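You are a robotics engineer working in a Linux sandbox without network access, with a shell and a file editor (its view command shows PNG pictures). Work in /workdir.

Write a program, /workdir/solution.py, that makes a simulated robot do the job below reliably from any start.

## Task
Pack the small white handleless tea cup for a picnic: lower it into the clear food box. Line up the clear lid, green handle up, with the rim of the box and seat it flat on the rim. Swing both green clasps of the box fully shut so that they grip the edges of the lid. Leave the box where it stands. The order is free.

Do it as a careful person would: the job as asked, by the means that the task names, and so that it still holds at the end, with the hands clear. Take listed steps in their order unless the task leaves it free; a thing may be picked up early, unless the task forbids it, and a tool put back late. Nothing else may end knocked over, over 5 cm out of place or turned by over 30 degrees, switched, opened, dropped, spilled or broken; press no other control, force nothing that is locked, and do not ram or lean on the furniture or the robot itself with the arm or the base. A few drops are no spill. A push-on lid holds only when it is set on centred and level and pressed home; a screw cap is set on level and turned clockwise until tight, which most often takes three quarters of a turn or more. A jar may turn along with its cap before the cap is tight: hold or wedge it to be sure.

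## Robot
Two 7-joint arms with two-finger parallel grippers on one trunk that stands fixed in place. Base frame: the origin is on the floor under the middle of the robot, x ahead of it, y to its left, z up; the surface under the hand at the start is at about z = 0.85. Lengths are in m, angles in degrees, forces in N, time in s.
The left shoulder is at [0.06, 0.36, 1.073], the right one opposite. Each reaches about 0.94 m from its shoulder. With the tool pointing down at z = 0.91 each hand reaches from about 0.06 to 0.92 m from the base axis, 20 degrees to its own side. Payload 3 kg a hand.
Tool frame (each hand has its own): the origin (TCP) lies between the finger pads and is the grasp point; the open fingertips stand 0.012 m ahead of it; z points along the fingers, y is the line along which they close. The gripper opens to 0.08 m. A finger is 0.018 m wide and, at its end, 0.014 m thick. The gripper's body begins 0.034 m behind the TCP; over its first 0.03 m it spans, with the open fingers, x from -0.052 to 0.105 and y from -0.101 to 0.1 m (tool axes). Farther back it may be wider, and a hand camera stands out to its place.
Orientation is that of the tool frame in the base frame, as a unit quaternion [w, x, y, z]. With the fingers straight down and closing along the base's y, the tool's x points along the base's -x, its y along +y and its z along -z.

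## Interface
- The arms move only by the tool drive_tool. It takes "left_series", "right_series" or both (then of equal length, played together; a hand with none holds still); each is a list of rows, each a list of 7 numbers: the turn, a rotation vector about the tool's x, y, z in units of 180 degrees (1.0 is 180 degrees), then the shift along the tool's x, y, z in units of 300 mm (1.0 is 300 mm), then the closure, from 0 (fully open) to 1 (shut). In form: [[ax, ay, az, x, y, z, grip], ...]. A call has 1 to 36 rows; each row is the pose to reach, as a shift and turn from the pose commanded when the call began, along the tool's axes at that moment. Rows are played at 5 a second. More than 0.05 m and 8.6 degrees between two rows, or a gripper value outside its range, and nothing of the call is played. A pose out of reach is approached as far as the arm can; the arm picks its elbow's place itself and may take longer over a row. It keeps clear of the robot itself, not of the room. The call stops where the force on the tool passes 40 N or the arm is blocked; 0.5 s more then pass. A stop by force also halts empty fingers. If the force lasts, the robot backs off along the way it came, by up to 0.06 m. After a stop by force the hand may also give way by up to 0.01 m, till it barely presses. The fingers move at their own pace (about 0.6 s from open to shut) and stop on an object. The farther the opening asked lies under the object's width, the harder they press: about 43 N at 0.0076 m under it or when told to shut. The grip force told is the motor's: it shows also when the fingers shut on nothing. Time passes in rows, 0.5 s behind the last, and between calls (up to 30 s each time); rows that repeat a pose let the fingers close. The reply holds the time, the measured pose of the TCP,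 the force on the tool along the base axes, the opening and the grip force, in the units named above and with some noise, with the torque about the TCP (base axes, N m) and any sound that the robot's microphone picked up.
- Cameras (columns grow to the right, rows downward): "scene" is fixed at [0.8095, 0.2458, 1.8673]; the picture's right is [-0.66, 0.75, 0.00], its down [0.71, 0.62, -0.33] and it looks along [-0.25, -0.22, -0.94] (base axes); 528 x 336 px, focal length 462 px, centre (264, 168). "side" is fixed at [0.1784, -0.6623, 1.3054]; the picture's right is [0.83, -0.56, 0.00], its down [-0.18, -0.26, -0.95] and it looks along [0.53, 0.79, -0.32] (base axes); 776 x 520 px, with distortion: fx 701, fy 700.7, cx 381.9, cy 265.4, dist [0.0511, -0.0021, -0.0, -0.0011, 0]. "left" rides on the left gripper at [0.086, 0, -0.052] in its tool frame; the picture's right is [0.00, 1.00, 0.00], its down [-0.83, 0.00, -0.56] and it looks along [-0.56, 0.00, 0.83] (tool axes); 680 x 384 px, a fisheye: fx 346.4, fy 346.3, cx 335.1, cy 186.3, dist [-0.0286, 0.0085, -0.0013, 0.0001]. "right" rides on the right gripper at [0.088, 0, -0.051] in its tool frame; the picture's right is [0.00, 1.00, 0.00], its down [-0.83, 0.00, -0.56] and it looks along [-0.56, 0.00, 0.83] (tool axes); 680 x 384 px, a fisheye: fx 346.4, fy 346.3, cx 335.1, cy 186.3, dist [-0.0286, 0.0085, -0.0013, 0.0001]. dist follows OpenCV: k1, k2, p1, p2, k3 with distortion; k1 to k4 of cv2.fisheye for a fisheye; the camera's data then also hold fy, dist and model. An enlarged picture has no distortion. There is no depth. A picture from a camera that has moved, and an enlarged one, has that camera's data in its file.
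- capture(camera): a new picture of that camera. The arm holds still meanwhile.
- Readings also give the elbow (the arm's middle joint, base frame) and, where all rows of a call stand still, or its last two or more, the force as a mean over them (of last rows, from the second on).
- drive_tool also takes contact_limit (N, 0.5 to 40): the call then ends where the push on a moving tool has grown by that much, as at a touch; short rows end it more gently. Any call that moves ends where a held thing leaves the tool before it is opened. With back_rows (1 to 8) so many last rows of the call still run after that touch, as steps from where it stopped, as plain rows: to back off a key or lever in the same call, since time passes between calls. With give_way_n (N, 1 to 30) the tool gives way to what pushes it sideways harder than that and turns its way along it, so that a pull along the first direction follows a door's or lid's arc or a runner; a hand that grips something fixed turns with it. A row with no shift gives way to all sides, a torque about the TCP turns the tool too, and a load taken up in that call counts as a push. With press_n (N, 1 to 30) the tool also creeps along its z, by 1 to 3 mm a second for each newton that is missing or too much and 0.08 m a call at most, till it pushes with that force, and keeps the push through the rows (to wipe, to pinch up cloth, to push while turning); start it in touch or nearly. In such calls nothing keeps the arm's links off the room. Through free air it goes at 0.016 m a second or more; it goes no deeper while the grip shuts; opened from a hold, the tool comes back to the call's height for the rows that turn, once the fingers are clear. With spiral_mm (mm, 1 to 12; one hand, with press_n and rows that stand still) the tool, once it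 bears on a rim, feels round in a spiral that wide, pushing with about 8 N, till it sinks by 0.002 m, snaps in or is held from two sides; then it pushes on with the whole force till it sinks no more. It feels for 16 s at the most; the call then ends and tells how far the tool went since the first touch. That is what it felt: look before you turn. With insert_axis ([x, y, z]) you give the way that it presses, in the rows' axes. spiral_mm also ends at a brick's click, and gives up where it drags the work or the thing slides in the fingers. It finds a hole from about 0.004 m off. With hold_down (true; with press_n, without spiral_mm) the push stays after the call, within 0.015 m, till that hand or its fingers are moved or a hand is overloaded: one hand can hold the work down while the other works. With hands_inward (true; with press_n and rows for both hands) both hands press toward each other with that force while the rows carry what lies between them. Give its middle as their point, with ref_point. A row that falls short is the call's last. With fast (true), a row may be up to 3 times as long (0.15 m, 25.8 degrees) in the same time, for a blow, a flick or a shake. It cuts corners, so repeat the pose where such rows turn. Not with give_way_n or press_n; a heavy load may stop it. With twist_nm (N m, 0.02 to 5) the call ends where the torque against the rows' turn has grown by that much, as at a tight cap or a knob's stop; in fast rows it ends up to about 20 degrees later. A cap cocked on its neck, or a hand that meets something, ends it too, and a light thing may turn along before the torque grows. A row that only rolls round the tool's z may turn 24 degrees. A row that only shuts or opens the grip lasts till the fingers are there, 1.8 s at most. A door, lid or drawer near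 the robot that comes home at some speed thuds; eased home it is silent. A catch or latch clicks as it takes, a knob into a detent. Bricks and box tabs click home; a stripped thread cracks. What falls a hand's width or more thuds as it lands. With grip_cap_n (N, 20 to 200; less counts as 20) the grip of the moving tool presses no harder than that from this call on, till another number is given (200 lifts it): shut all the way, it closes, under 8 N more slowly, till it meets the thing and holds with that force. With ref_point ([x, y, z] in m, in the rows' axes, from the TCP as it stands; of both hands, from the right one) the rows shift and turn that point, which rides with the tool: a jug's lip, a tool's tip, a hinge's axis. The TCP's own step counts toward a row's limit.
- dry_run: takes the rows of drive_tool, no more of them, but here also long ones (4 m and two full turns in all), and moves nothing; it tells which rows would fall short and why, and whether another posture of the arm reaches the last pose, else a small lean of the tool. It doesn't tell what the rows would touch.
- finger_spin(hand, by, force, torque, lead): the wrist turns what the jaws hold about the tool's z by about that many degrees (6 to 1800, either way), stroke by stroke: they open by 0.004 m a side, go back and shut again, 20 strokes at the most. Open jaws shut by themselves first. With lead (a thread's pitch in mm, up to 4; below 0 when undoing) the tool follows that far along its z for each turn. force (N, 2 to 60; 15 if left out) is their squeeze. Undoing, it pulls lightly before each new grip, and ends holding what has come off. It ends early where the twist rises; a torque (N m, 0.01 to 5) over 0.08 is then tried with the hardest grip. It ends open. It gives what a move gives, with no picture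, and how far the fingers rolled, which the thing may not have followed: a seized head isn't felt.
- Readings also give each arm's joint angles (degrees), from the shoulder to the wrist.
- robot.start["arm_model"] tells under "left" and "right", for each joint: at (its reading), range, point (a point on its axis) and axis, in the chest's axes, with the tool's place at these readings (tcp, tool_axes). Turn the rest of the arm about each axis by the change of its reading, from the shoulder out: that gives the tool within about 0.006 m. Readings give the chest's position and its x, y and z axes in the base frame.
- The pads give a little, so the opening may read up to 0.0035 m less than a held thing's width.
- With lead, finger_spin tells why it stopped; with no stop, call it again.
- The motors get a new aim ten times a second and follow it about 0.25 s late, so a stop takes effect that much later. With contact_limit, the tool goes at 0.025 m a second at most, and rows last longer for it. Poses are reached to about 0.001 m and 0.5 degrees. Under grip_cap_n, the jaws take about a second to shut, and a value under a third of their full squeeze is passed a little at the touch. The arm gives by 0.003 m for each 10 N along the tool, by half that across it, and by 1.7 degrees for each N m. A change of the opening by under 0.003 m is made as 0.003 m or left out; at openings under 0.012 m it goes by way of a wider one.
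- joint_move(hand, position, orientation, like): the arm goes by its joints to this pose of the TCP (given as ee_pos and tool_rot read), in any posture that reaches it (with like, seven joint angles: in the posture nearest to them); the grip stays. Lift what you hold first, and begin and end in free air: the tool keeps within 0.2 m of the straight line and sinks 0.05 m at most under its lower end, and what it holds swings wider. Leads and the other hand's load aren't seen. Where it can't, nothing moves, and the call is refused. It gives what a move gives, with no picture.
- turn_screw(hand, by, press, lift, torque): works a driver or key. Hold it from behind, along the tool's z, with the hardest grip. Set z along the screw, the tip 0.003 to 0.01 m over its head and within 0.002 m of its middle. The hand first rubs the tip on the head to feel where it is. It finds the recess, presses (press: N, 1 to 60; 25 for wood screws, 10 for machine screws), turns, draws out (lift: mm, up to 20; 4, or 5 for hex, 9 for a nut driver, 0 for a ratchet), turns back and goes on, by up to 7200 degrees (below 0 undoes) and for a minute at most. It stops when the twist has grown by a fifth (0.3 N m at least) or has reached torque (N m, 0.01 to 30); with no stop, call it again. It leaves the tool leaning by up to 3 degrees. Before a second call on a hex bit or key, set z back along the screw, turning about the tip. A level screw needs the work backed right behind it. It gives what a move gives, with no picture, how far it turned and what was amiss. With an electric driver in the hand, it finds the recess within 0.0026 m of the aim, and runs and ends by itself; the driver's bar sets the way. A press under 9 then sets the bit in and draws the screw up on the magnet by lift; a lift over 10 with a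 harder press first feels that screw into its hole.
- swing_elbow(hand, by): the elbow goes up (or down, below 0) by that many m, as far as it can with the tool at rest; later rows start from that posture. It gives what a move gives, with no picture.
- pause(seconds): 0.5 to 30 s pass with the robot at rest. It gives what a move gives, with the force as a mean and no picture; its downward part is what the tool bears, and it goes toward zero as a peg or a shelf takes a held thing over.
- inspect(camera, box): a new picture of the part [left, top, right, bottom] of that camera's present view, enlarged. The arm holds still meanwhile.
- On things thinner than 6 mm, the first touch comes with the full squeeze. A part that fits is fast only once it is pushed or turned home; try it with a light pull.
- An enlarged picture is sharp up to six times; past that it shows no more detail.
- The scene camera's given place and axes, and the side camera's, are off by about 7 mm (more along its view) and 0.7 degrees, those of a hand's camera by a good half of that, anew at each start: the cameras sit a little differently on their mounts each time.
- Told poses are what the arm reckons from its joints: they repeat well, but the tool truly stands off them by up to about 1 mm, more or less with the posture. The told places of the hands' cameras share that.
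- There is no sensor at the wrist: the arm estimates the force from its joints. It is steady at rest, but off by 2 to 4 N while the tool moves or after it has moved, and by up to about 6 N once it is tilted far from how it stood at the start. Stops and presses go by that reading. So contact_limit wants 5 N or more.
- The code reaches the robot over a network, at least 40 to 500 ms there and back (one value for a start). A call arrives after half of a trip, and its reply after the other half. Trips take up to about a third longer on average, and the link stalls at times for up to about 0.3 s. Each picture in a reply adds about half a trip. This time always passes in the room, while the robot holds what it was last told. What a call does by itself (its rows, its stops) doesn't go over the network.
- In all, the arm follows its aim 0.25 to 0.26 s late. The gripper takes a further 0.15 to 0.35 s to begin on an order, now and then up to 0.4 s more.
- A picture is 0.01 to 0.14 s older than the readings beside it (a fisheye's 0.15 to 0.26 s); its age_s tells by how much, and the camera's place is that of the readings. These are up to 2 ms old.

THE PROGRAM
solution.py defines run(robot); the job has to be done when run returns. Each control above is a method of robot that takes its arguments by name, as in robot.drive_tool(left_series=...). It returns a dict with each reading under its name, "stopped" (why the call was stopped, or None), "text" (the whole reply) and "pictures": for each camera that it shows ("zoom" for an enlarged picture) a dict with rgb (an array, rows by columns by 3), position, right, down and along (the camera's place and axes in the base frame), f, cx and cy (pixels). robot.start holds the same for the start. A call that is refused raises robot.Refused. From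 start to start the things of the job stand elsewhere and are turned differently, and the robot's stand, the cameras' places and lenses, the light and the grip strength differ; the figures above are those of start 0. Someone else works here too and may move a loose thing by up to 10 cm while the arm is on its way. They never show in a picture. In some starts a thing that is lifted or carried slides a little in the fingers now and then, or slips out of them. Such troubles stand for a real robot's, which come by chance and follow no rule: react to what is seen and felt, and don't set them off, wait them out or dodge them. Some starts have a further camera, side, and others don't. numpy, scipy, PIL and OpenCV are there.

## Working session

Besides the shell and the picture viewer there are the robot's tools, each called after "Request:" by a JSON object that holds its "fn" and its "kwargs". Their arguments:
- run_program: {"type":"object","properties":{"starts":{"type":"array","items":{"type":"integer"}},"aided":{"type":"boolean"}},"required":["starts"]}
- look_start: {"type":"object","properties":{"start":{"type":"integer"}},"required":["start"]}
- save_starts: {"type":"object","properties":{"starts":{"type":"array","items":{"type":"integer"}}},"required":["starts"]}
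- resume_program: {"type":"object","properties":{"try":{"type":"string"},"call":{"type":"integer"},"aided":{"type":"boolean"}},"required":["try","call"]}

Start 0 reads:
clock: 0.0
left_ee_pos: [0.5637, 0.3906, 1.1977]
left_tool_rot: [0.0, 0.0, 1.0, 0.0]
left_ft_force: [0.0, 0.0, 0.0]
left_ft_torque: [0.0, 0.0, 0.0]
left_gripper_width: 0.08
left_grip_force: 0.2
left_joint angles: [-6.3, -10.4, 2.6, 111.7, 0.5, 78.8, -3.9]
left_elbow: [0.0839, 0.359, 1.399]
right_ee_pos: [0.6503, -0.1766, 1.1804]
right_tool_rot: [0.0, 0.001, 1.0, 0.0]
right_ft_force: [0.0, 0.0, 0.0]
right_ft_torque: [0.0, 0.0, 0.0]
right_gripper_width: 0.08
right_grip_force: 0.1
right_joint angles: [13.0, 10.4, 4.7, 89.1, -0.9, 80.6, 17.9]
right_elbow: [0.1931, -0.3218, 1.3691]
chest position: [0.0001, -0.0, 1.0728]
chest axes: [[1.0, -0.0002, 0.0], [0.0002, 1.0, 0.0], [0.0, 0.0, 1.0]]
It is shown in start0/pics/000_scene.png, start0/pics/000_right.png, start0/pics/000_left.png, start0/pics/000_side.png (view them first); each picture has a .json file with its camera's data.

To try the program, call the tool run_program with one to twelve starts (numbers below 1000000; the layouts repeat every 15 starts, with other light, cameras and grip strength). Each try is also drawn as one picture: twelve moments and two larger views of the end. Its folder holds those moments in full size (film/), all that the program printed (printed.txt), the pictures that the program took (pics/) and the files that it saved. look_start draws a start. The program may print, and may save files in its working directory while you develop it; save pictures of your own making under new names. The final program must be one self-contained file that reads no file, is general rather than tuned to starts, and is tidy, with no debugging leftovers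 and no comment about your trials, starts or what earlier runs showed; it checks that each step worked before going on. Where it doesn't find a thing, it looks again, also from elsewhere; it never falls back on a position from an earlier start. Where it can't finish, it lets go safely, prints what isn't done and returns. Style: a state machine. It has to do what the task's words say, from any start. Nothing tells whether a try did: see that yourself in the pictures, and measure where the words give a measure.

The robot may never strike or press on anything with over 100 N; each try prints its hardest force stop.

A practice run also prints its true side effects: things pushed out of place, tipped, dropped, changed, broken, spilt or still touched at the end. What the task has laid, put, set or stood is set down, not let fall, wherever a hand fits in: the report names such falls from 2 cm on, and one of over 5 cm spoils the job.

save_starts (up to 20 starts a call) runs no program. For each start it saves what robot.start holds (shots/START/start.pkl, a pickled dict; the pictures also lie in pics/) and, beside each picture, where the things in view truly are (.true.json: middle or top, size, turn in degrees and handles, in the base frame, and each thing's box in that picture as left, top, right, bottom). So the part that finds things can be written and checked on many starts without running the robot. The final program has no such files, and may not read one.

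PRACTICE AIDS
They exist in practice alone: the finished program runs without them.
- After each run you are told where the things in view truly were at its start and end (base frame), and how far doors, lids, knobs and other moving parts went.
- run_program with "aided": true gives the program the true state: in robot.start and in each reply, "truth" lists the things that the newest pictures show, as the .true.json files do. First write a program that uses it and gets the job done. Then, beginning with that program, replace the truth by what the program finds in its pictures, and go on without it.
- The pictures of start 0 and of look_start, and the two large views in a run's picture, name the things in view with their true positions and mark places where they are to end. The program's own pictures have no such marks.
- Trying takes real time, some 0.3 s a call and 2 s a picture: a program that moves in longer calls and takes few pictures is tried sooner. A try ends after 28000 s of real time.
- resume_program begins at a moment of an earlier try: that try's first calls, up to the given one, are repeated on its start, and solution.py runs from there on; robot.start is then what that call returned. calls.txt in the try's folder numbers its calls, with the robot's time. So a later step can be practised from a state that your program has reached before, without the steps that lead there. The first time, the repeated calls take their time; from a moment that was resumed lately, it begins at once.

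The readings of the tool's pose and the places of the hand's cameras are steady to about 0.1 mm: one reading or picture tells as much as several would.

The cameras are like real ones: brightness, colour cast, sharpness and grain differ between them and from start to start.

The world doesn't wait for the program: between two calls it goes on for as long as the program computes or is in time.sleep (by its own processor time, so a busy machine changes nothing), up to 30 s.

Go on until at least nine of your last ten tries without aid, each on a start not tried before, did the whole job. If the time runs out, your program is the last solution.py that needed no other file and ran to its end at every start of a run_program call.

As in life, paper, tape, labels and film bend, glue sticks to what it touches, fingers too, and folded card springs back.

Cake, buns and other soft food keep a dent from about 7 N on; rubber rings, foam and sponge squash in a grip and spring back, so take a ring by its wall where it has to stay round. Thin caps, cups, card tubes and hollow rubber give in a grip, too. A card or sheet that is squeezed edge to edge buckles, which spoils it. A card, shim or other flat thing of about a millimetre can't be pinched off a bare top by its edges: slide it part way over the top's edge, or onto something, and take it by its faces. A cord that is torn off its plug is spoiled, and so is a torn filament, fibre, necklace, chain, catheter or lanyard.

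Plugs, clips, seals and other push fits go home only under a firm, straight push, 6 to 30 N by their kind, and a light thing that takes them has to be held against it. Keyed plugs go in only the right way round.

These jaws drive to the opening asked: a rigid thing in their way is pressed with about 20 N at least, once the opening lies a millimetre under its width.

```bash
cd /workdir; ls -laR . | head -60; cat start0/pics/*.json; nproc; free -g; python3 -c "import cv2, numpy, scipy; print(cv2.__version__, numpy.__version__, scipy.__version__)"; pip list 2>/dev/null
```

```text
.:
total 16
drwxr-xr-x  4 agent agent 4096 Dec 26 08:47 .
drwxr-xr-x 22 root  root  4096 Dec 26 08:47 ..
drwxr-xr-x  2 agent agent 4096 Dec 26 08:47 pics
drwxr-xr-x  3 agent agent 4096 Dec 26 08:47 start0

./pics:
total 8
drwxr-xr-x 2 agent agent 4096 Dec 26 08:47 .
drwxr-xr-x 4 agent agent 4096 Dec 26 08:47 ..

./start0:
total 12
drwxr-xr-x 3 agent agent 4096 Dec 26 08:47 .
drwxr-xr-x 4 agent agent 4096 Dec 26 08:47 ..
drwxr-xr-x 2 agent agent 4096 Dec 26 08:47 pics

./start0/pics:
total 1588
drwxr-xr-x 2 agent agent   4096 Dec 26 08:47 .
drwxr-xr-x 3 agent agent   4096 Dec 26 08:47 ..
-rw-r--r-- 1 agent agent    271 Jan  1  1970 000_left.json
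-rw-r--r-- 1 agent agent 329663 Jan  1  1970 000_left.png
-rw-r--r-- 1 agent agent    275 Jan  1  1970 000_right.json
-rw-r--r-- 1 agent agent 347171 Jan  1  1970 000_right.png
-rw-r--r-- 1 agent agent    197 Jan  1  1970 000_scene.json
-rw-r--r-- 1 agent agent 281560 Jan  1  1970 000_scene.png
-rw-r--r-- 1 agent agent    274 Jan  1  1970 000_side.json
-rw-r--r-- 1 agent agent 635001 Jan  1  1970 000_side.png
{"position": [0.4781, 0.3916, 1.2499], "right": [0.0008, 1.0, -0.001], "down": [0.8271, -0.0001, 0.562], "along": [0.562, -0.0013, -0.8271], "f": 346.4, "cx": 335.1, "cy": 186.3, "fy": 346.3, "dist": [-0.0286, 0.0085, -0.0013, 0.0001], "model": "fisheye", "age_s": 0.221}{"position": [0.5623, -0.1762, 1.2317], "right": [0.0014, 1.0, -0.0008], "down": [0.8273, -0.0008, 0.5618], "along": [0.5618, -0.0015, -0.8273], "f": 346.4, "cx": 335.1, "cy": 186.3, "fy": 346.3, "dist": [-0.0286, 0.0085, -0.0013, 0.0001], "model": "fisheye", "age_s": 0.178}{"position": [0.8095, 0.2458, 1.8673], "right": [-0.6592, 0.752, 0.0], "down": [0.7087, 0.6212, -0.3346], "along": [-0.2516, -0.2205, -0.9424], "f": 461.6, "cx": 264.0, "cy": 168.0, "age_s": 0.102}{"position": [0.1784, -0.6623, 1.3054], "right": [0.8313, -0.5558, 0.0], "down": [-0.1765, -0.264, -0.9482], "along": [0.527, 0.7883, -0.3176], "f": 701.0, "cx": 381.9, "cy": 265.4, "fy": 700.7, "dist": [0.0511, -0.0021, -0.0, -0.0011, 0], "model": "radial", "age_s": 0.097}2
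               total        used        free      shared  buff/cache   available
Mem:               3           0           3           0           0           3
Swap:              0           0           0
4.12.0 2.3.5 1.16.1
```

View /workdir/start0/pics/000_scene.png

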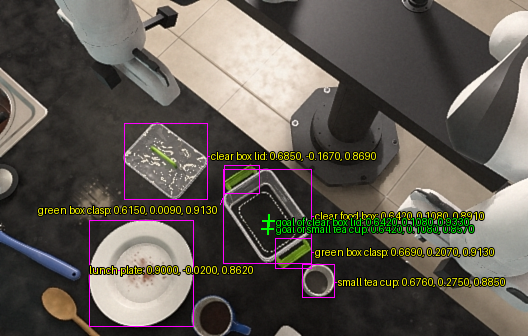

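View /workdir/start0/pics/000_right.png

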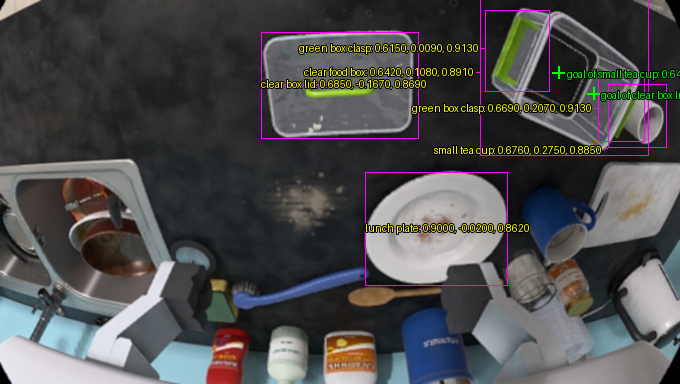

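View /workdir/start0/pics/000_left.png

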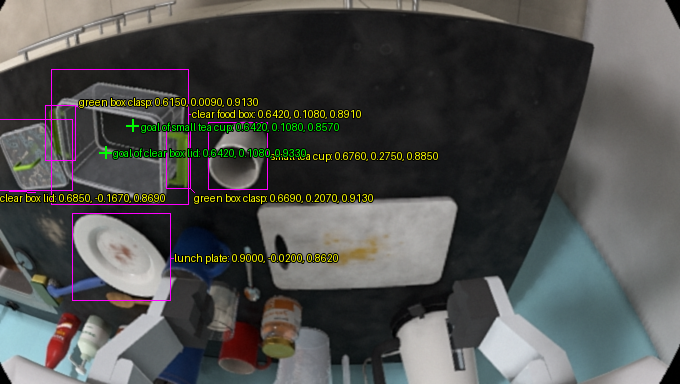

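View /workdir/start0/pics/000_side.png

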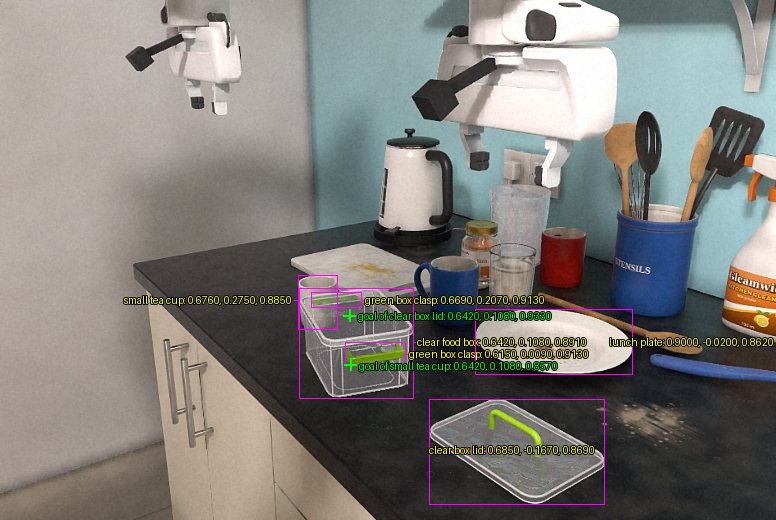

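Request:
{"fn": "save_starts", "kwargs": {"starts": [0,1,2,3,4,5,6,7,8,9,10,11,12,13,14,15,16,17,18,19]}}

```text
shots/0: start.pkl, pics/000_scene.true.json, pics/000_right.true.json, pics/000_left.true.json, pics/000_side.true.json
shots/1: start.pkl, pics/000_scene.true.json, pics/000_right.true.json, pics/000_left.true.json, pics/000_side.true.json
shots/2: start.pkl, pics/000_scene.true.json, pics/000_right.true.json, pics/000_left.true.json, pics/000_side.true.json
shots/3: start.pkl, pics/000_scene.true.json, pics/000_right.true.json, pics/000_left.true.json, pics/000_side.true.json
shots/4: start.pkl, pics/000_scene.true.json, pics/000_right.true.json, pics/000_left.true.json, pics/000_side.true.json
shots/5: start.pkl, pics/000_scene.true.json, pics/000_right.true.json, pics/000_left.true.json, pics/000_side.true.json
shots/6: start.pkl, pics/000_scene.true.json, pics/000_right.true.json, pics/000_left.true.json, pics/000_side.true.json
shots/7: start.pkl, pics/000_scene.true.json, pics/000_right.true.json, pics/000_left.true.json, pics/000_side.true.json
shots/8: start.pkl, pics/000_scene.true.json, pics/000_right.true.json, pics/000_left.true.json, pics/000_side.true.json
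shots/9: start.pkl, pics/000_scene.true.json, pics/000_right.true.json, pics/000_left.true.json, pics/000_side.true.json
shots/10: start.pkl, pics/000_scene.true.json, pics/000_right.true.json, pics/000_left.true.json, pics/000_side.true.json
shots/11: start.pkl, pics/000_scene.true.json, pics/000_right.true.json, pics/000_left.true.json, pics/000_side.true.json
shots/12: start.pkl, pics/000_scene.true.json, pics/000_right.true.json, pics/000_left.true.json, pics/000_side.true.json
shots/13: start.pkl, pics/000_scene.true.json, pics/000_right.true.json, pics/000_left.true.json, pics/000_side.true.json
shots/14: start.pkl, pics/000_scene.true.json, pics/000_right.true.json, pics/000_left.true.json, pics/000_side.true.json
shots/15: start.pkl, pics/000_scene.true.json, pics/000_right.true.json, pics/000_left.true.json, pics/000_side.true.json
shots/16: start.pkl, pics/000_scene.true.json, pics/000_right.true.json, pics/000_left.true.json, pics/000_side.true.json
shots/17: start.pkl, pics/000_scene.true.json, pics/000_right.true.json, pics/000_left.true.json, pics/000_side.true.json
shots/18: start.pkl, pics/000_scene.true.json, pics/000_right.true.json, pics/000_left.true.json, pics/000_side.true.json
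shots/19: start.pkl, pics/000_scene.true.json, pics/000_right.true.json, pics/000_left.true.json, pics/000_side.true.json
```

```bash
cd /workdir; ls shots/0/pics; cat shots/0/pics/000_scene.true.json; echo; python3 -c "
import pickle
d=pickle.load(open('shots/0/start.pkl','rb'))
for k,v in d.items():
    if k=='pictures':
        for c,p in v.items(): print(c,{kk:(vv if kk!='rgb' else vv.shape) for kk,vv in p.items()})
    else: print(k,repr(v))
"
```

```text
000_left.json
000_left.png
000_left.true.json
000_right.json
000_right.png
000_right.true.json
000_scene.json
000_scene.png
000_scene.true.json
000_side.json
000_side.png
000_side.true.json
{"time_s": 0.0, "things": [{"name": "small tea cup", "centre": [0.676, 0.275, 0.885], "size": [0.062, 0.062, 0.07], "yaw": 34.0, "tilt": 0, "foot_top_z": [0.85, 0.92], "box": [302, 264, 334, 297]}, {"name": "clear food box", "centre": [0.642, 0.108, 0.891], "size": [0.118, 0.162, 0.083], "yaw": 165.0, "tilt": 0, "foot_top_z": [0.85, 0.933], "box": [223, 169, 311, 263]}, {"name": "clear box lid", "centre": [0.685, -0.167, 0.869], "size": [0.124, 0.168, 0.038], "yaw": -177.0, "tilt": 0, "foot_top_z": [0.85, 0.888], "box": [124, 123, 207, 199]}, {"name": "clear box", "top": [0.642, 0.108, 0.933], "size": [0.122, 0.166], "yaw": 165.0}, {"name": "green box clasp", "centre": [0.615, 0.009, 0.913], "handles": [[0.615, 0.007, 0.911]], "moves": "turns", "axis": [0.97, -0.26, 0.0], "pivot": [0.619, 0.024, 0.916], "now": 100.0, "shut_open": [0.0, 150.0], "box": [224, 165, 259, 193]}, {"name": "green box clasp", "centre": [0.669, 0.207, 0.913], "handles": [[0.669, 0.209, 0.911]], "moves": "turns", "axis": [-0.97, 0.26, 0.0], "pivot": [0.665, 0.191, 0.916], "now": 100.0, "shut_open": [0.0, 150.0], "box": [275, 238, 311, 268]}, {"name": "lunch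 plate", "centre": [0.9, -0.02, 0.862], "size": [0.22, 0.217, 0.025], "yaw": -90.0, "tilt": 0, "foot_top_z": [0.85, 0.875], "box": [89, 220, 193, 326]}]}
stopped None
text 'clock: 0.0\nleft_ee_pos: [0.5637, 0.3906, 1.1977]\nleft_tool_rot: [0.0, 0.0, 1.0, 0.0]\nleft_ft_force: [0.0, 0.0, 0.0]\nleft_ft_torque: [0.0, 0.0, 0.0]\nleft_gripper_width: 0.08\nleft_grip_force: 0.2\nleft_joint angles: [-6.3, -10.4, 2.6, 111.7, 0.5, 78.8, -3.9]\nleft_elbow: [0.0839, 0.359, 1.399]\nright_ee_pos: [0.6503, -0.1766, 1.1804]\nright_tool_rot: [0.0, 0.001, 1.0, 0.0]\nright_ft_force: [0.0, 0.0, 0.0]\nright_ft_torque: [0.0, 0.0, 0.0]\nright_gripper_width: 0.08\nright_grip_force: 0.1\nright_joint angles: [13.0, 10.4, 4.7, 89.1, -0.9, 80.6, 17.9]\nright_elbow: [0.1931, -0.3218, 1.3691]\nchest position: [0.0001, -0.0, 1.0728]\nchest axes: [[1.0, -0.0002, 0.0], [0.0002, 1.0, 0.0], [0.0, 0.0, 1.0]]'
clock 0.0
left_ee_pos [0.5637, 0.3906, 1.1977]
left_tool_rot [0.0, 0.0, 1.0, 0.0]
left_ft_force [0.0, 0.0, 0.0]
left_ft_torque [0.0, 0.0, 0.0]
left_gripper_width 0.08
left_grip_force 0.2
left_joint angles [-6.3, -10.4, 2.6, 111.7, 0.5, 78.8, -3.9]
left_elbow [0.0839, 0.359, 1.399]
right_ee_pos [0.6503, -0.1766, 1.1804]
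right_tool_rot [0.0, 0.001, 1.0, 0.0]
right_ft_force [0.0, 0.0, 0.0]
right_ft_torque [0.0, 0.0, 0.0]
right_gripper_width 0.08
right_grip_force 0.1
right_joint angles [13.0, 10.4, 4.7, 89.1, -0.9, 80.6, 17.9]
right_elbow [0.1931, -0.3218, 1.3691]
chest position [0.0001, -0.0, 1.0728]
chest axes [[1.0, -0.0002, 0.0], [0.0002, 1.0, 0.0], [0.0, 0.0, 1.0]]
scene {'position': array([0.8095, 0.2458, 1.8673]), 'right': array([-0.6592,  0.752 ,  0.    ]), 'down': array([ 0.7087,  0.6212, -0.3346]), 'along': array([-0.2516, -0.2205, -0.9424]), 'f': 461.6, 'cx': 264.0, 'cy': 168.0, 'age_s': 0.102, 'rgb': (336, 528, 3)}
right {'position': array([ 0.5623, -0.1762,  1.2317]), 'right': array([ 1.4e-03,  1.0e+00, -8.0e-04]), 'down': array([ 8.273e-01, -8.000e-04,  5.618e-01]), 'along': array([ 0.5618, -0.0015, -0.8273]), 'f': 346.4, 'cx': 335.1, 'cy': 186.3, 'fy': 346.3, 'dist': array([-0.0286,  0.0085, -0.0013,  0.0001]), 'model': 'fisheye', 'age_s': 0.178, 'rgb': (384, 680, 3)}
left {'position': array([0.4781, 0.3916, 1.2499]), 'right': array([ 8.e-04,  1.e+00, -1.e-03]), 'down': array([ 8.271e-01, -1.000e-04,  5.620e-01]), 'along': array([ 0.562 , -0.0013, -0.8271]), 'f': 346.4, 'cx': 335.1, 'cy': 186.3, 'fy': 346.3, 'dist': array([-0.0286,  0.0085, -0.0013,  0.0001]), 'model': 'fisheye', 'age_s': 0.221, 'rgb': (384, 680, 3)}
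side {'position': array([ 0.1784, -0.6623,  1.3054]), 'right': array([ 0.8313, -0.5558,  0.    ]), 'down': array([-0.1765, -0.264 , -0.9482]), 'along': array([ 0.527 ,  0.7883, -0.3176]), 'f': 701.0, 'cx': 381.9, 'cy': 265.4, 'fy': 700.7, 'dist': array([ 0.0511, -0.0021, -0.    , -0.0011,  0.    ]), 'model': 'radial', 'age_s': 0.097, 'rgb': (520, 776, 3)}
arm_model {'left': {'at': [-6.34, -10.44, 2.61, 111.67, 0.48, 78.76, -3.9], 'range': [[-164.0, 164.0], [-99.0, 99.0], [-164.0, 164.0], [6.0, 174.0], [-164.0, 164.0], [-33.0, 179.0], [-209.0, 119.0]], 'point': [[0.06, 0.36, 0.0], [0.06, 0.36, 0.0], [0.0031, 0.3537, 0.3108], [0.0841, 0.3589, 0.3257], [0.4759, 0.3847, 0.3317], [0.4759, 0.3847, 0.3317], [0.5637, 0.3906, 0.2247]], 'axis': [[0.0, 0.0, -1.0], [-0.1104, 0.9939, 0.0], [0.1801, 0.02, -0.9835], [-0.0657, 0.9978, 0.0083], [-0.9786, -0.0661, 0.195], [-0.0674, 0.9977, 0.0001], [0.0001, -0.0001, 1.0]], 'slides': [False, False, False, False, False, False, False], 'tcp': [0.5637, 0.3906, 0.1247], 'tool_axes': [[-1.0, 0.0006, 0.0001], [0.0006, 1.0, 0.0001], [-0.0001, 0.0001, -1.0]]}, 'right': {'at': [13.03, 10.39, 4.74, 89.07, -0.85, 80.61, 17.91], 'range': [[-164.0, 164.0], [-99.0, 99.0], [-164.0, 164.0], [6.0, 174.0], [-164.0, 164.0], [-33.0, 179.0], [-209.0, 119.0]], 'point': [[0.06, -0.36, 0.0], [0.06, -0.36, 0.0], [0.1155, -0.3472, 0.3108], [0.1928, -0.3223, 0.296], [0.5666, -0.2033, 0.3145], [0.5666, -0.2033, 0.3145], [0.6503, -0.1763, 0.2074]], 'axis': [[0.0, 0.0, 1.0], [-0.2254, 0.9743, 0.0], [0.1757, 0.0407, 0.9836], [-0.3039, 0.9526, 0.0149], [0.9391, 0.3022, -0.1638], [-0.3063, 0.952, 0.0003], [-0.0007, 0.0001, -1.0]], 'slides': [False, False, False, False, False, False, False], 'tcp': [0.6503, -0.1763, 0.1074], 'tool_axes': [[-1.0, 0.0013, 0.0007], [0.0013, 1.0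, 0.0001], [-0.0007, 0.0001, -1.0]]}}
```

```bash
cd /workdir; cat > tab.py <<'E'
import pickle,json,glob,os
for s in range(20):
    d=pickle.load(open(f'shots/{s}/start.pkl','rb'))
    T={}
    for f in glob.glob(f'shots/{s}/pics/*.true.json'):
        for t in json.load(open(f))['things']:
            T[(t['name'],tuple(t.get('centre',t.get('top'))))]=t
    print('==',s,'L',d['left_ee_pos'],d['left_tool_rot'],'R',d['right_ee_pos'],d['right_tool_rot'],list(d['pictures']),d['pictures']['scene']['position'],d['pictures']['scene']['f'],d['pictures']['scene']['rgb'].shape,d['pictures']['left']['rgb'].shape,d['pictures']['left']['f'],d['chest position'])
    for k,t in sorted(T.items()):
        if 'clasp' in k[0]: print('   ',k,t['pivot'],t['handles'],t['now'],t['shut_open'])
        else: print('   ',k,t['size'],t['yaw'],t.get('foot_top_z'))
E
python3 tab.py
```

```text
== 0 L [0.5637, 0.3906, 1.1977] [0.0, 0.0, 1.0, 0.0] R [0.6503, -0.1766, 1.1804] [0.0, 0.001, 1.0, 0.0] ['scene', 'right', 'left', 'side'] [0.8095 0.2458 1.8673] 461.6 (336, 528, 3) (384, 680, 3) 346.4 [0.0001, -0.0, 1.0728]
    ('clear box', (0.642, 0.108, 0.933)) [0.122, 0.166] 165.0 None
    ('clear box lid', (0.685, -0.167, 0.869)) [0.124, 0.168, 0.038] -177.0 [0.85, 0.888]
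    ('clear food box', (0.642, 0.108, 0.891)) [0.118, 0.162, 0.083] 165.0 [0.85, 0.933]
    ('green box clasp', (0.615, 0.009, 0.913)) [0.619, 0.024, 0.916] [[0.615, 0.007, 0.911]] 100.0 [0.0, 150.0]
    ('green box clasp', (0.669, 0.207, 0.913)) [0.665, 0.191, 0.916] [[0.669, 0.209, 0.911]] 100.0 [0.0, 150.0]
    ('lunch plate', (0.9, -0.02, 0.862)) [0.22, 0.217, 0.025] -90.0 [0.85, 0.875]
    ('small tea cup', (0.676, 0.275, 0.885)) [0.062, 0.062, 0.07] 34.0 [0.85, 0.92]
== 1 L [0.5033, 0.2765, 1.1613] [0.0, 0.001, 1.0, 0.0] R [0.4979, -0.1698, 1.251] [0.0, 0.0, 1.0, 0.0] ['scene', 'right', 'left', 'side'] [0.6663 0.2061 1.9009] 427.0 (336, 528, 3) (384, 680, 3) 346.4 [-0.0001, -0.0001, 1.073]
    ('clear box', (0.561, 0.079, 0.933)) [0.122, 0.166] 179.0 None
    ('clear box lid', (0.572, -0.207, 0.869)) [0.124, 0.168, 0.038] -11.0 [0.85, 0.888]
    ('clear food box', (0.561, 0.079, 0.891)) [0.118, 0.162, 0.083] 179.0 [0.85, 0.933]
    ('green box clasp', (0.559, -0.024, 0.913)) [0.559, -0.008, 0.916] [[0.559, -0.026, 0.911]] 100.0 [0.0, 150.0]
    ('green box clasp', (0.563, 0.182, 0.913)) [0.563, 0.165, 0.916] [[0.563, 0.184, 0.911]] 100.0 [0.0, 150.0]
    ('small tea cup', (0.574, 0.367, 0.885)) [0.062, 0.062, 0.07] -90.0 [0.85, 0.92]
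== 2 L [0.5802, 0.3182, 1.2388] [0.0, 0.0, 1.0, 0.0] R [0.5615, -0.1877, 1.1615] [0.0, 0.0, 1.0, 0.0] ['scene', 'right', 'left', 'side'] [0.6761 0.0044 1.9016] 461.6 (336, 528, 3) (384, 680, 3) 346.4 [-0.0, -0.0001, 1.073]
    ('clear box', (0.603, 0.021, 0.933)) [0.122, 0.166] -163.0 None
    ('clear box lid', (0.669, -0.186, 0.869)) [0.124, 0.168, 0.038] -171.0 [0.85, 0.888]
    ('clear food box', (0.603, 0.021, 0.891)) [0.118, 0.162, 0.083] -163.0 [0.85, 0.933]
    ('green box clasp', (0.573, 0.119, 0.913)) [0.577, 0.104, 0.916] [[0.572, 0.121, 0.911]] 100.0 [0.0, 150.0]
    ('green box clasp', (0.633, -0.077, 0.913)) [0.629, -0.062, 0.916] [[0.634, -0.079, 0.911]] 100.0 [0.0, 150.0]
    ('small tea cup', (0.58, 0.189, 0.885)) [0.062, 0.062, 0.07] 139.0 [0.85, 0.92]
== 3 L [0.4501, 0.3618, 1.216] [0.0, 0.0, 1.0, 0.0] R [0.5869, -0.0693, 1.2375] [0.0, 0.001, 1.0, 0.0] ['scene', 'right', 'left', 'side'] [0.561  0.2672 1.8632] 461.6 (336, 528, 3) (384, 680, 3) 346.4 [-0.0, 0.0, 1.073]
    ('clear box', (0.621, 0.183, 0.933)) [0.122, 0.166] 161.0 None
    ('clear box lid', (0.616, -0.102, 0.869)) [0.124, 0.168, 0.038] -106.0 [0.85, 0.888]
    ('clear food box', (0.621, 0.183, 0.891)) [0.118, 0.162, 0.083] 161.0 [0.85, 0.933]
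    ('green box clasp', (0.587, 0.086, 0.913)) [0.593, 0.101, 0.916] [[0.587, 0.084, 0.911]] 100.0 [0.0, 150.0]
    ('green box clasp', (0.655, 0.28, 0.913)) [0.65, 0.265, 0.916] [[0.656, 0.282, 0.911]] 100.0 [0.0, 150.0]
    ('small tea cup', (0.591, 0.328, 0.885)) [0.062, 0.062, 0.07] 176.0 [0.85, 0.92]
== 4 L [0.3929, 0.35, 1.1927] [-0.001, 0.0, 1.0, -0.001] R [0.6096, -0.0884, 1.2275] [0.0, 0.0, 1.0, 0.0] ['scene', 'right', 'left', 'side'] [0.3915 0.2057 1.8449] 461.6 (336, 528, 3) (384, 680, 3) 346.4 [0.0, 0.0001, 1.0729]
    ('clear box', (0.632, 0.18, 0.933)) [0.122, 0.166] 87.0 None
    ('clear box lid', (0.563, -0.075, 0.869)) [0.124, 0.168, 0.038] 140.0 [0.85, 0.888]
    ('clear food box', (0.632, 0.18, 0.891)) [0.118, 0.162, 0.083] 87.0 [0.85, 0.933]
    ('green box clasp', (0.529, 0.185, 0.913)) [0.546, 0.184, 0.916] [[0.527, 0.185, 0.911]] 100.0 [0.0, 150.0]
    ('green box clasp', (0.735, 0.175, 0.913)) [0.718, 0.176, 0.916] [[0.737, 0.175, 0.911]] 100.0 [0.0, 150.0]
    ('lunch plate', (0.85, -0.02, 0.862)) [0.22, 0.217, 0.025] -90.0 [0.85, 0.875]
    ('small tea cup', (0.635, 0.311, 0.885)) [0.062, 0.062, 0.07] 112.0 [0.85, 0.92]
== 5 L [0.6484, 0.2295, 1.1641] [0.0, 0.0, 1.0, 0.0] R [0.6293, -0.2322, 1.2281] [0.0, 0.001, 1.0, 0.0] ['scene', 'right', 'left', 'side'] [0.3063 0.0554 1.8159] 461.6 (336, 528, 3) (384, 680, 3) 346.4 [-0.0001, -0.0003, 1.0729]
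    ('clear box', (0.616, -0.002, 0.933)) [0.122, 0.166] 179.0 None
    ('clear box lid', (0.59, -0.241, 0.869)) [0.124, 0.168, 0.038] 38.0 [0.85, 0.888]
    ('clear food box', (0.616, -0.002, 0.891)) [0.118, 0.162, 0.083] 179.0 [0.85, 0.933]
    ('green box clasp', (0.614, -0.105, 0.913)) [0.614, -0.089, 0.916] [[0.614, -0.107, 0.911]] 100.0 [0.0, 150.0]
    ('green box clasp', (0.618, 0.101, 0.913)) [0.618, 0.084, 0.916] [[0.618, 0.103, 0.911]] 100.0 [0.0, 150.0]
    ('lid', (1.035, 0.24, 0.949)) [0.061, 0.061, 0.014] -70.0 [0.942, 0.956]
    ('mug', (0.86, 0.13, 0.897)) [0.116, 0.078, 0.095] 110.0 [0.85, 0.945]
    ('plastic board', (0.87, 0.38, 0.855)) [0.3, 0.19, 0.011] -88.0 [0.85, 0.861]
    ('small tea cup', (0.73, 0.152, 0.885)) [0.062, 0.062, 0.07] -30.0 [0.85, 0.92]
    ('teaspoon', (0.94, 0.19, 0.857)) [0.14, 0.029, 0.014] -5.0 [0.85, 0.864]
== 6 L [0.5549, 0.3603, 1.1448] [-0.001, 0.0, 1.0, 0.001] R [0.598, -0.2025, 1.1822] [0.001, 0.0, 1.0, 0.0] ['scene', 'right', 'left', 'side'] [ 0.5484 -0.0359  1.8601] 439.2 (336, 528, 3) (384, 680, 3) 346.4 [0.0002, -0.0, 1.0731]
    ('clear box', (0.616, 0.077, 0.933)) [0.122, 0.166] -140.0 None
    ('clear box lid', (0.526, -0.147, 0.869)) [0.124, 0.168, 0.038] -3.0 [0.85, 0.888]
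    ('clear food box', (0.616, 0.077, 0.891)) [0.118, 0.162, 0.083] -140.0 [0.85, 0.933]
    ('green box clasp', (0.55, 0.155, 0.913)) [0.56, 0.143, 0.916] [[0.548, 0.157, 0.911]] 100.0 [0.0, 150.0]
    ('green box clasp', (0.682, -0.002, 0.913)) [0.672, 0.011, 0.916] [[0.684, -0.003, 0.911]] 100.0 [0.0, 150.0]
    ('lunch plate', (0.85, -0.02, 0.862)) [0.22, 0.217, 0.025] -90.0 [0.85, 0.875]
    ('mug', (0.81, 0.18, 0.897)) [0.116, 0.078, 0.095] 110.0 [0.85, 0.945]
    ('plastic board', (0.82, 0.43, 0.855)) [0.3, 0.19, 0.011] -88.0 [0.85, 0.861]
    ('small tea cup', (0.531, 0.29, 0.885)) [0.062, 0.062, 0.07] -38.0 [0.85, 0.92]
== 7 L [0.4786, 0.3363, 1.2209] [0.0, 0.0, 1.0, 0.0] R [0.4785, -0.0773, 1.2515] [-0.001, -0.001, 1.0, -0.001] ['scene', 'right', 'left', 'side'] [ 0.5753 -0.0467  1.9298] 325.9 (336, 528, 3) (384, 680, 3) 346.4 [0.0, 0.0, 1.073]
    ('clear box', (0.648, 0.207, 0.933)) [0.122, 0.166] 97.0 None
    ('clear box lid', (0.636, -0.186, 0.869)) [0.124, 0.168, 0.038] -19.0 [0.85, 0.888]
    ('clear food box', (0.648, 0.207, 0.891)) [0.118, 0.162, 0.083] 97.0 [0.85, 0.933]
    ('green box clasp', (0.546, 0.194, 0.913)) [0.562, 0.196, 0.916] [[0.544, 0.194, 0.911]] 100.0 [0.0, 150.0]
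    ('green box clasp', (0.75, 0.219, 0.913)) [0.734, 0.217, 0.916] [[0.752, 0.22, 0.911]] 100.0 [0.0, 150.0]
    ('small tea cup', (0.581, 0.355, 0.885)) [0.062, 0.062, 0.07] 96.0 [0.85, 0.92]
== 8 L [0.4636, 0.2945, 1.1744] [0.001, 0.001, 1.0, 0.0] R [0.5293, -0.1457, 1.2248] [0.0, 0.0, 1.0, 0.0] ['scene', 'right', 'left', 'side'] [0.7124 0.2209 1.8743] 461.6 (336, 528, 3) (384, 680, 3) 346.4 [-0.0, -0.0, 1.0729]
    ('clear box', (0.555, 0.062, 0.933)) [0.122, 0.166] -110.0 None
    ('clear box lid', (0.618, -0.209, 0.869)) [0.124, 0.168, 0.038] -136.0 [0.85, 0.888]
    ('clear food box', (0.555, 0.062, 0.891)) [0.118, 0.162, 0.083] -110.0 [0.85, 0.933]
    ('green box clasp', (0.459, 0.097, 0.913)) [0.474, 0.091, 0.916] [[0.456, 0.098, 0.911]] 100.0 [0.0, 150.0]
    ('green box clasp', (0.652, 0.027, 0.913)) [0.636, 0.032, 0.916] [[0.654, 0.026, 0.911]] 100.0 [0.0, 150.0]
    ('small tea cup', (0.591, 0.225, 0.885)) [0.062, 0.062, 0.07] 143.0 [0.85, 0.92]
== 9 L [0.5912, 0.2385, 1.1827] [-0.001, 0.001, 1.0, 0.001] R [0.5297, -0.1907, 1.2044] [0.0, 0.0, 1.0, 0.0] ['scene', 'right', 'left', 'side'] [ 0.8113 -0.2362  1.8355] 327.3 (336, 528, 3) (384, 680, 3) 346.4 [0.0001, -0.0001, 1.0731]
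    ('clear box', (0.694, 0.009, 0.933)) [0.122, 0.166] -3.0 None
    ('clear box lid', (0.677, -0.22, 0.869)) [0.124, 0.168, 0.038] 74.0 [0.85, 0.888]
    ('clear food box', (0.694, 0.009, 0.891)) [0.118, 0.162, 0.083] -3.0 [0.85, 0.933]
    ('green box clasp', (0.688, -0.094, 0.913)) [0.689, -0.078, 0.916] [[0.688, -0.096, 0.911]] 100.0 [0.0, 150.0]
    ('green box clasp', (0.7, 0.111, 0.913)) [0.699, 0.095, 0.916] [[0.7, 0.114, 0.911]] 100.0 [0.0, 150.0]
    ('mug', (0.86, 0.18, 0.897)) [0.116, 0.078, 0.095] 110.0 [0.85, 0.945]
    ('small tea cup', (0.57, 0.176, 0.885)) [0.062, 0.062, 0.07] 121.0 [0.85, 0.92]
== 10 L [0.6286, 0.2449, 1.1631] [-0.001, -0.001, 1.0, 0.0] R [0.574, -0.3084, 1.2258] [0.0, 0.0, 1.0, 0.0] ['scene', 'right', 'left', 'side'] [0.2785 0.0479 1.9185] 461.6 (336, 528, 3) (384, 680, 3) 346.4 [0.0001, 0.0001, 1.0731]
    ('clear box', (0.561, -0.029, 0.933)) [0.122, 0.166] -179.0 None
    ('clear box lid', (0.635, -0.249, 0.869)) [0.124, 0.168, 0.038] -52.0 [0.85, 0.888]
    ('clear food box', (0.561, -0.029, 0.891)) [0.118, 0.162, 0.083] -179.0 [0.85, 0.933]
    ('emptied jam jar', (0.985, 0.29, 0.901)) [0.072, 0.072, 0.103] -70.0 [0.85, 0.953]
    ('green box clasp', (0.558, 0.074, 0.913)) [0.559, 0.057, 0.916] [[0.558, 0.076, 0.911]] 100.0 [0.0, 150.0]
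    ('green box clasp', (0.564, -0.132, 0.913)) [0.563, -0.115, 0.916] [[0.564, -0.134, 0.911]] 100.0 [0.0, 150.0]
    ('lid', (0.985, 0.29, 0.949)) [0.061, 0.061, 0.014] -70.0 [0.942, 0.956]
    ('mug', (0.81, 0.18, 0.897)) [0.116, 0.078, 0.095] 110.0 [0.85, 0.945]
    ('plastic board', (0.82, 0.43, 0.855)) [0.3, 0.19, 0.011] -88.0 [0.85, 0.861]
    ('small tea cup', (0.51, 0.259, 0.885)) [0.062, 0.062, 0.07] 66.0 [0.85, 0.92]
    ('teaspoon', (0.89, 0.24, 0.857)) [0.14, 0.029, 0.014] -5.0 [0.85, 0.864]
    ('tumbler', (0.95, 0.17, 0.896)) [0.08, 0.078, 0.092] -90.0 [0.85, 0.942]
== 11 L [0.4759, 0.2853, 1.1555] [0.0, 0.0, 1.0, 0.0] R [0.6251, -0.1132, 1.1837] [0.0, 0.001, 1.0, 0.0] ['scene', 'right', 'left', 'side'] [ 0.5066 -0.1094  1.9543] 431.1 (336, 528, 3) (384, 680, 3) 346.4 [-0.0, 0.0, 1.073]
    ('clear box', (0.663, 0.109, 0.933)) [0.122, 0.166] 130.0 None
    ('clear box lid', (0.751, -0.249, 0.869)) [0.124, 0.168, 0.038] 37.0 [0.85, 0.888]
    ('clear food box', (0.663, 0.109, 0.891)) [0.118, 0.162, 0.083] 130.0 [0.85, 0.933]
    ('green box clasp', (0.585, 0.042, 0.913)) [0.597, 0.053, 0.916] [[0.583, 0.041, 0.911]] 100.0 [0.0, 150.0]
    ('green box clasp', (0.741, 0.175, 0.913)) [0.729, 0.165, 0.916] [[0.743, 0.177, 0.911]] 100.0 [0.0, 150.0]
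    ('small tea cup', (0.759, 0.262, 0.885)) [0.062, 0.062, 0.07] 114.0 [0.85, 0.92]
== 12 L [0.5428, 0.2833, 1.1717] [0.0, 0.0, 1.0, 0.0] R [0.6378, -0.2768, 1.2235] [0.0, 0.0, 1.0, -0.001] ['scene', 'right', 'left', 'side'] [ 0.8673 -0.0618  1.836 ] 418.3 (336, 528, 3) (384, 680, 3) 346.4 [0.0, 0.0002, 1.0731]
    ('clear box', (0.65, -0.01, 0.933)) [0.122, 0.166] 114.0 None
    ('clear box lid', (0.683, -0.209, 0.869)) [0.124, 0.168, 0.038] 180.0 [0.85, 0.888]
    ('clear food box', (0.65, -0.01, 0.891)) [0.118, 0.162, 0.083] 114.0 [0.85, 0.933]
    ('green box clasp', (0.556, -0.051, 0.913)) [0.571, -0.045, 0.916] [[0.554, -0.052, 0.911]] 100.0 [0.0, 150.0]
    ('green box clasp', (0.744, 0.031, 0.913)) [0.729, 0.024, 0.916] [[0.746, 0.032, 0.911]] 100.0 [0.0, 150.0]
    ('mug', (0.86, 0.23, 0.897)) [0.116, 0.078, 0.095] 110.0 [0.85, 0.945]
    ('small tea cup', (0.742, 0.242, 0.885)) [0.062, 0.062, 0.07] 96.0 [0.85, 0.92]
== 13 L [0.5948, 0.2334, 1.1594] [0.0, 0.0, 1.0, 0.0] R [0.5966, -0.2008, 1.2326] [0.0, 0.001, 1.0, 0.0] ['scene', 'right', 'left', 'side'] [0.2499 0.1673 1.9277] 461.6 (336, 528, 3) (384, 680, 3) 346.4 [0.0, 0.0002, 1.073]
    ('clear box', (0.611, 0.042, 0.933)) [0.122, 0.166] 116.0 None
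    ('clear box lid', (0.629, -0.252, 0.869)) [0.124, 0.168, 0.038] -136.0 [0.85, 0.888]
    ('clear food box', (0.611, 0.042, 0.891)) [0.118, 0.162, 0.083] 116.0 [0.85, 0.933]
    ('green box clasp', (0.519, -0.003, 0.913)) [0.533, 0.004, 0.916] [[0.517, -0.004, 0.911]] 100.0 [0.0, 150.0]
    ('green box clasp', (0.703, 0.087, 0.913)) [0.689, 0.08, 0.916] [[0.705, 0.088, 0.911]] 100.0 [0.0, 150.0]
    ('mug', (0.86, 0.18, 0.897)) [0.116, 0.078, 0.095] 110.0 [0.85, 0.945]
    ('small tea cup', (0.601, 0.332, 0.885)) [0.062, 0.062, 0.07] -130.0 [0.85, 0.92]
== 14 L [0.4931, 0.2295, 1.153] [0.0, 0.0, 1.0, 0.0] R [0.5068, -0.2012, 1.1707] [0.0, 0.0, 1.0, 0.0] ['scene', 'right', 'left', 'side'] [0.6431 0.0411 1.8704] 459.4 (336, 528, 3) (384, 680, 3) 346.4 [0.0001, 0.0, 1.0729]
    ('clear box', (0.663, 0.003, 0.933)) [0.122, 0.166] -70.0 None
    ('clear box lid', (0.619, -0.24, 0.869)) [0.124, 0.168, 0.038] -94.0 [0.85, 0.888]
    ('clear food box', (0.663, 0.003, 0.891)) [0.118, 0.162, 0.083] -70.0 [0.85, 0.933]
    ('green box clasp', (0.566, -0.032, 0.913)) [0.582, -0.026, 0.916] [[0.564, -0.032, 0.911]] 100.0 [0.0, 150.0]
    ('green box clasp', (0.76, 0.037, 0.913)) [0.744, 0.032, 0.916] [[0.762, 0.038, 0.911]] 100.0 [0.0, 150.0]
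    ('small tea cup', (0.702, 0.219, 0.885)) [0.062, 0.062, 0.07] -101.0 [0.85, 0.92]
== 15 L [0.5258, 0.2583, 1.1837] [0.0, 0.0, 1.0, 0.0] R [0.4754, -0.0933, 1.1863] [0.0, 0.0, 1.0, 0.0] ['scene', 'right', 'left', 'side'] [0.6983 0.1501 1.8762] 461.6 (336, 528, 3) (384, 680, 3) 346.4 [0.0001, -0.0001, 1.073]
    ('clear box', (0.642, 0.108, 0.933)) [0.122, 0.166] 165.0 None
    ('clear box lid', (0.685, -0.167, 0.869)) [0.124, 0.168, 0.038] -177.0 [0.85, 0.888]
    ('clear food box', (0.642, 0.108, 0.891)) [0.118, 0.162, 0.083] 165.0 [0.85, 0.933]
    ('green box clasp', (0.615, 0.009, 0.913)) [0.619, 0.024, 0.916] [[0.615, 0.007, 0.911]] 100.0 [0.0, 150.0]
    ('green box clasp', (0.669, 0.207, 0.913)) [0.665, 0.192, 0.916] [[0.669, 0.209, 0.911]] 100.0 [0.0, 150.0]
    ('small tea cup', (0.676, 0.275, 0.885)) [0.062, 0.062, 0.07] 34.0 [0.85, 0.92]
== 16 L [0.5459, 0.3226, 1.2165] [0.0, 0.0, 1.0, 0.0] R [0.5389, -0.1638, 1.1801] [0.0, 0.0, 1.0, 0.0] ['scene', 'right', 'left', 'side'] [0.7101 0.2956 2.2382] 461.6 (336, 528, 3) (384, 680, 3) 346.4 [0.0002, -0.0002, 1.0729]
    ('clear box', (0.561, 0.079, 0.933)) [0.122, 0.166] 179.0 None
    ('clear box lid', (0.572, -0.207, 0.869)) [0.124, 0.168, 0.038] -11.0 [0.85, 0.888]
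    ('clear food box', (0.561, 0.079, 0.891)) [0.118, 0.162, 0.083] 179.0 [0.85, 0.933]
    ('green box clasp', (0.559, -0.024, 0.913)) [0.559, -0.008, 0.916] [[0.559, -0.026, 0.911]] 100.0 [0.0, 150.0]
    ('green box clasp', (0.563, 0.182, 0.913)) [0.563, 0.165, 0.916] [[0.563, 0.184, 0.911]] 100.0 [0.0, 150.0]
    ('small tea cup', (0.574, 0.367, 0.885)) [0.062, 0.062, 0.07] -90.0 [0.85, 0.92]
== 17 L [0.5064, 0.1811, 1.2356] [0.0, 0.0, 1.0, 0.0] R [0.4821, -0.2268, 1.2386] [0.0, 0.0, 1.0, 0.0] ['scene', 'right', 'left', 'side'] [0.6925 0.1387 1.8513] 461.6 (336, 528, 3) (384, 680, 3) 346.4 [0.0001, 0.0001, 1.0731]
    ('clear box', (0.603, 0.021, 0.933)) [0.122, 0.166] -163.0 None
    ('clear box lid', (0.669, -0.186, 0.869)) [0.124, 0.168, 0.038] -171.0 [0.85, 0.888]
    ('clear food box', (0.603, 0.021, 0.891)) [0.118, 0.162, 0.083] -163.0 [0.85, 0.933]
    ('green box clasp', (0.573, 0.119, 0.913)) [0.577, 0.104, 0.916] [[0.572, 0.121, 0.911]] 100.0 [0.0, 150.0]
    ('green box clasp', (0.633, -0.077, 0.913)) [0.629, -0.062, 0.916] [[0.634, -0.079, 0.911]] 100.0 [0.0, 150.0]
    ('small tea cup', (0.58, 0.189, 0.885)) [0.062, 0.062, 0.07] 139.0 [0.85, 0.92]
== 18 L [0.4965, 0.3951, 1.1617] [0.0, 0.0, 1.0, 0.0] R [0.5474, -0.1177, 1.1802] [0.001, 0.0, 1.0, 0.0] ['scene', 'right', 'left', 'side'] [0.5662 0.0583 1.8936] 384.9 (336, 528, 3) (384, 680, 3) 346.4 [0.0, 0.0001, 1.073]
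    ('clear box', (0.621, 0.183, 0.933)) [0.122, 0.166] 161.0 None
    ('clear box lid', (0.616, -0.102, 0.869)) [0.124, 0.168, 0.038] -106.0 [0.85, 0.888]
    ('clear food box', (0.621, 0.183, 0.891)) [0.118, 0.162, 0.083] 161.0 [0.85, 0.933]
    ('green box clasp', (0.587, 0.086, 0.913)) [0.593, 0.101, 0.916] [[0.587, 0.084, 0.911]] 100.0 [0.0, 150.0]
    ('green box clasp', (0.655, 0.28, 0.913)) [0.65, 0.265, 0.916] [[0.656, 0.282, 0.911]] 100.0 [0.0, 150.0]
    ('small tea cup', (0.591, 0.328, 0.885)) [0.062, 0.062, 0.07] 176.0 [0.85, 0.92]
== 19 L [0.4554, 0.3864, 1.1606] [0.001, 0.001, 1.0, 0.0] R [0.4743, -0.0998, 1.2395] [-0.001, 0.0, 1.0, 0.0] ['scene', 'right', 'left', 'side'] [0.6865 0.1805 1.8536] 461.6 (336, 528, 3) (384, 680, 3) 346.4 [-0.0001, 0.0001, 1.0731]
    ('clear box', (0.632, 0.18, 0.933)) [0.122, 0.166] 87.0 None
    ('clear box lid', (0.563, -0.075, 0.869)) [0.124, 0.168, 0.038] 140.0 [0.85, 0.888]
    ('clear food box', (0.632, 0.18, 0.891)) [0.118, 0.162, 0.083] 87.0 [0.85, 0.933]
    ('green box clasp', (0.529, 0.185, 0.913)) [0.546, 0.184, 0.916] [[0.527, 0.185, 0.911]] 100.0 [0.0, 150.0]
    ('green box clasp', (0.735, 0.175, 0.913)) [0.718, 0.176, 0.916] [[0.737, 0.175, 0.911]] 100.0 [0.0, 150.0]
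    ('small tea cup', (0.635, 0.311, 0.885)) [0.062, 0.062, 0.07] 112.0 [0.85, 0.92]
```

```bash
cd /workdir; cat > mont.py <<'E'
import sys,cv2,numpy as np
def mont(files,cols,out,scale=1.0,labels=None):
    ims=[cv2.imread(f) if isinstance(f,str) else f for f in files]
    ims=[i if i is not None else np.zeros((10,10,3),np.uint8) for i in ims]
    h=max(i.shape[0] for i in ims); w=max(i.shape[1] for i in ims)
    rows=(len(ims)+cols-1)//cols
    M=np.zeros((rows*h,cols*w,3),np.uint8)
    for k,i in enumerate(ims):
        r,c=divmod(k,cols); M[r*h:r*h+i.shape[0],c*w:c*w+i.shape[1]]=i
        cv2.putText(M,str(labels[k] if labels else k),(c*w+4,r*h+20),0,0.7,(0,255,255),2)
    if scale!=1: M=cv2.resize(M,None,fx=scale,fy=scale,interpolation=cv2.INTER_AREA if scale<1 else cv2.INTER_CUBIC)
    cv2.imwrite(out,M)
if __name__=='__main__':
    mont(sys.argv[4:],int(sys.argv[2]),sys.argv[1],float(sys.argv[3]))
E
python3 mont.py /tmp/m.png 4 1 $(for i in $(seq 0 15); do echo shots/$i/pics/000_scene.png; done)
```

```text
(no output)
```

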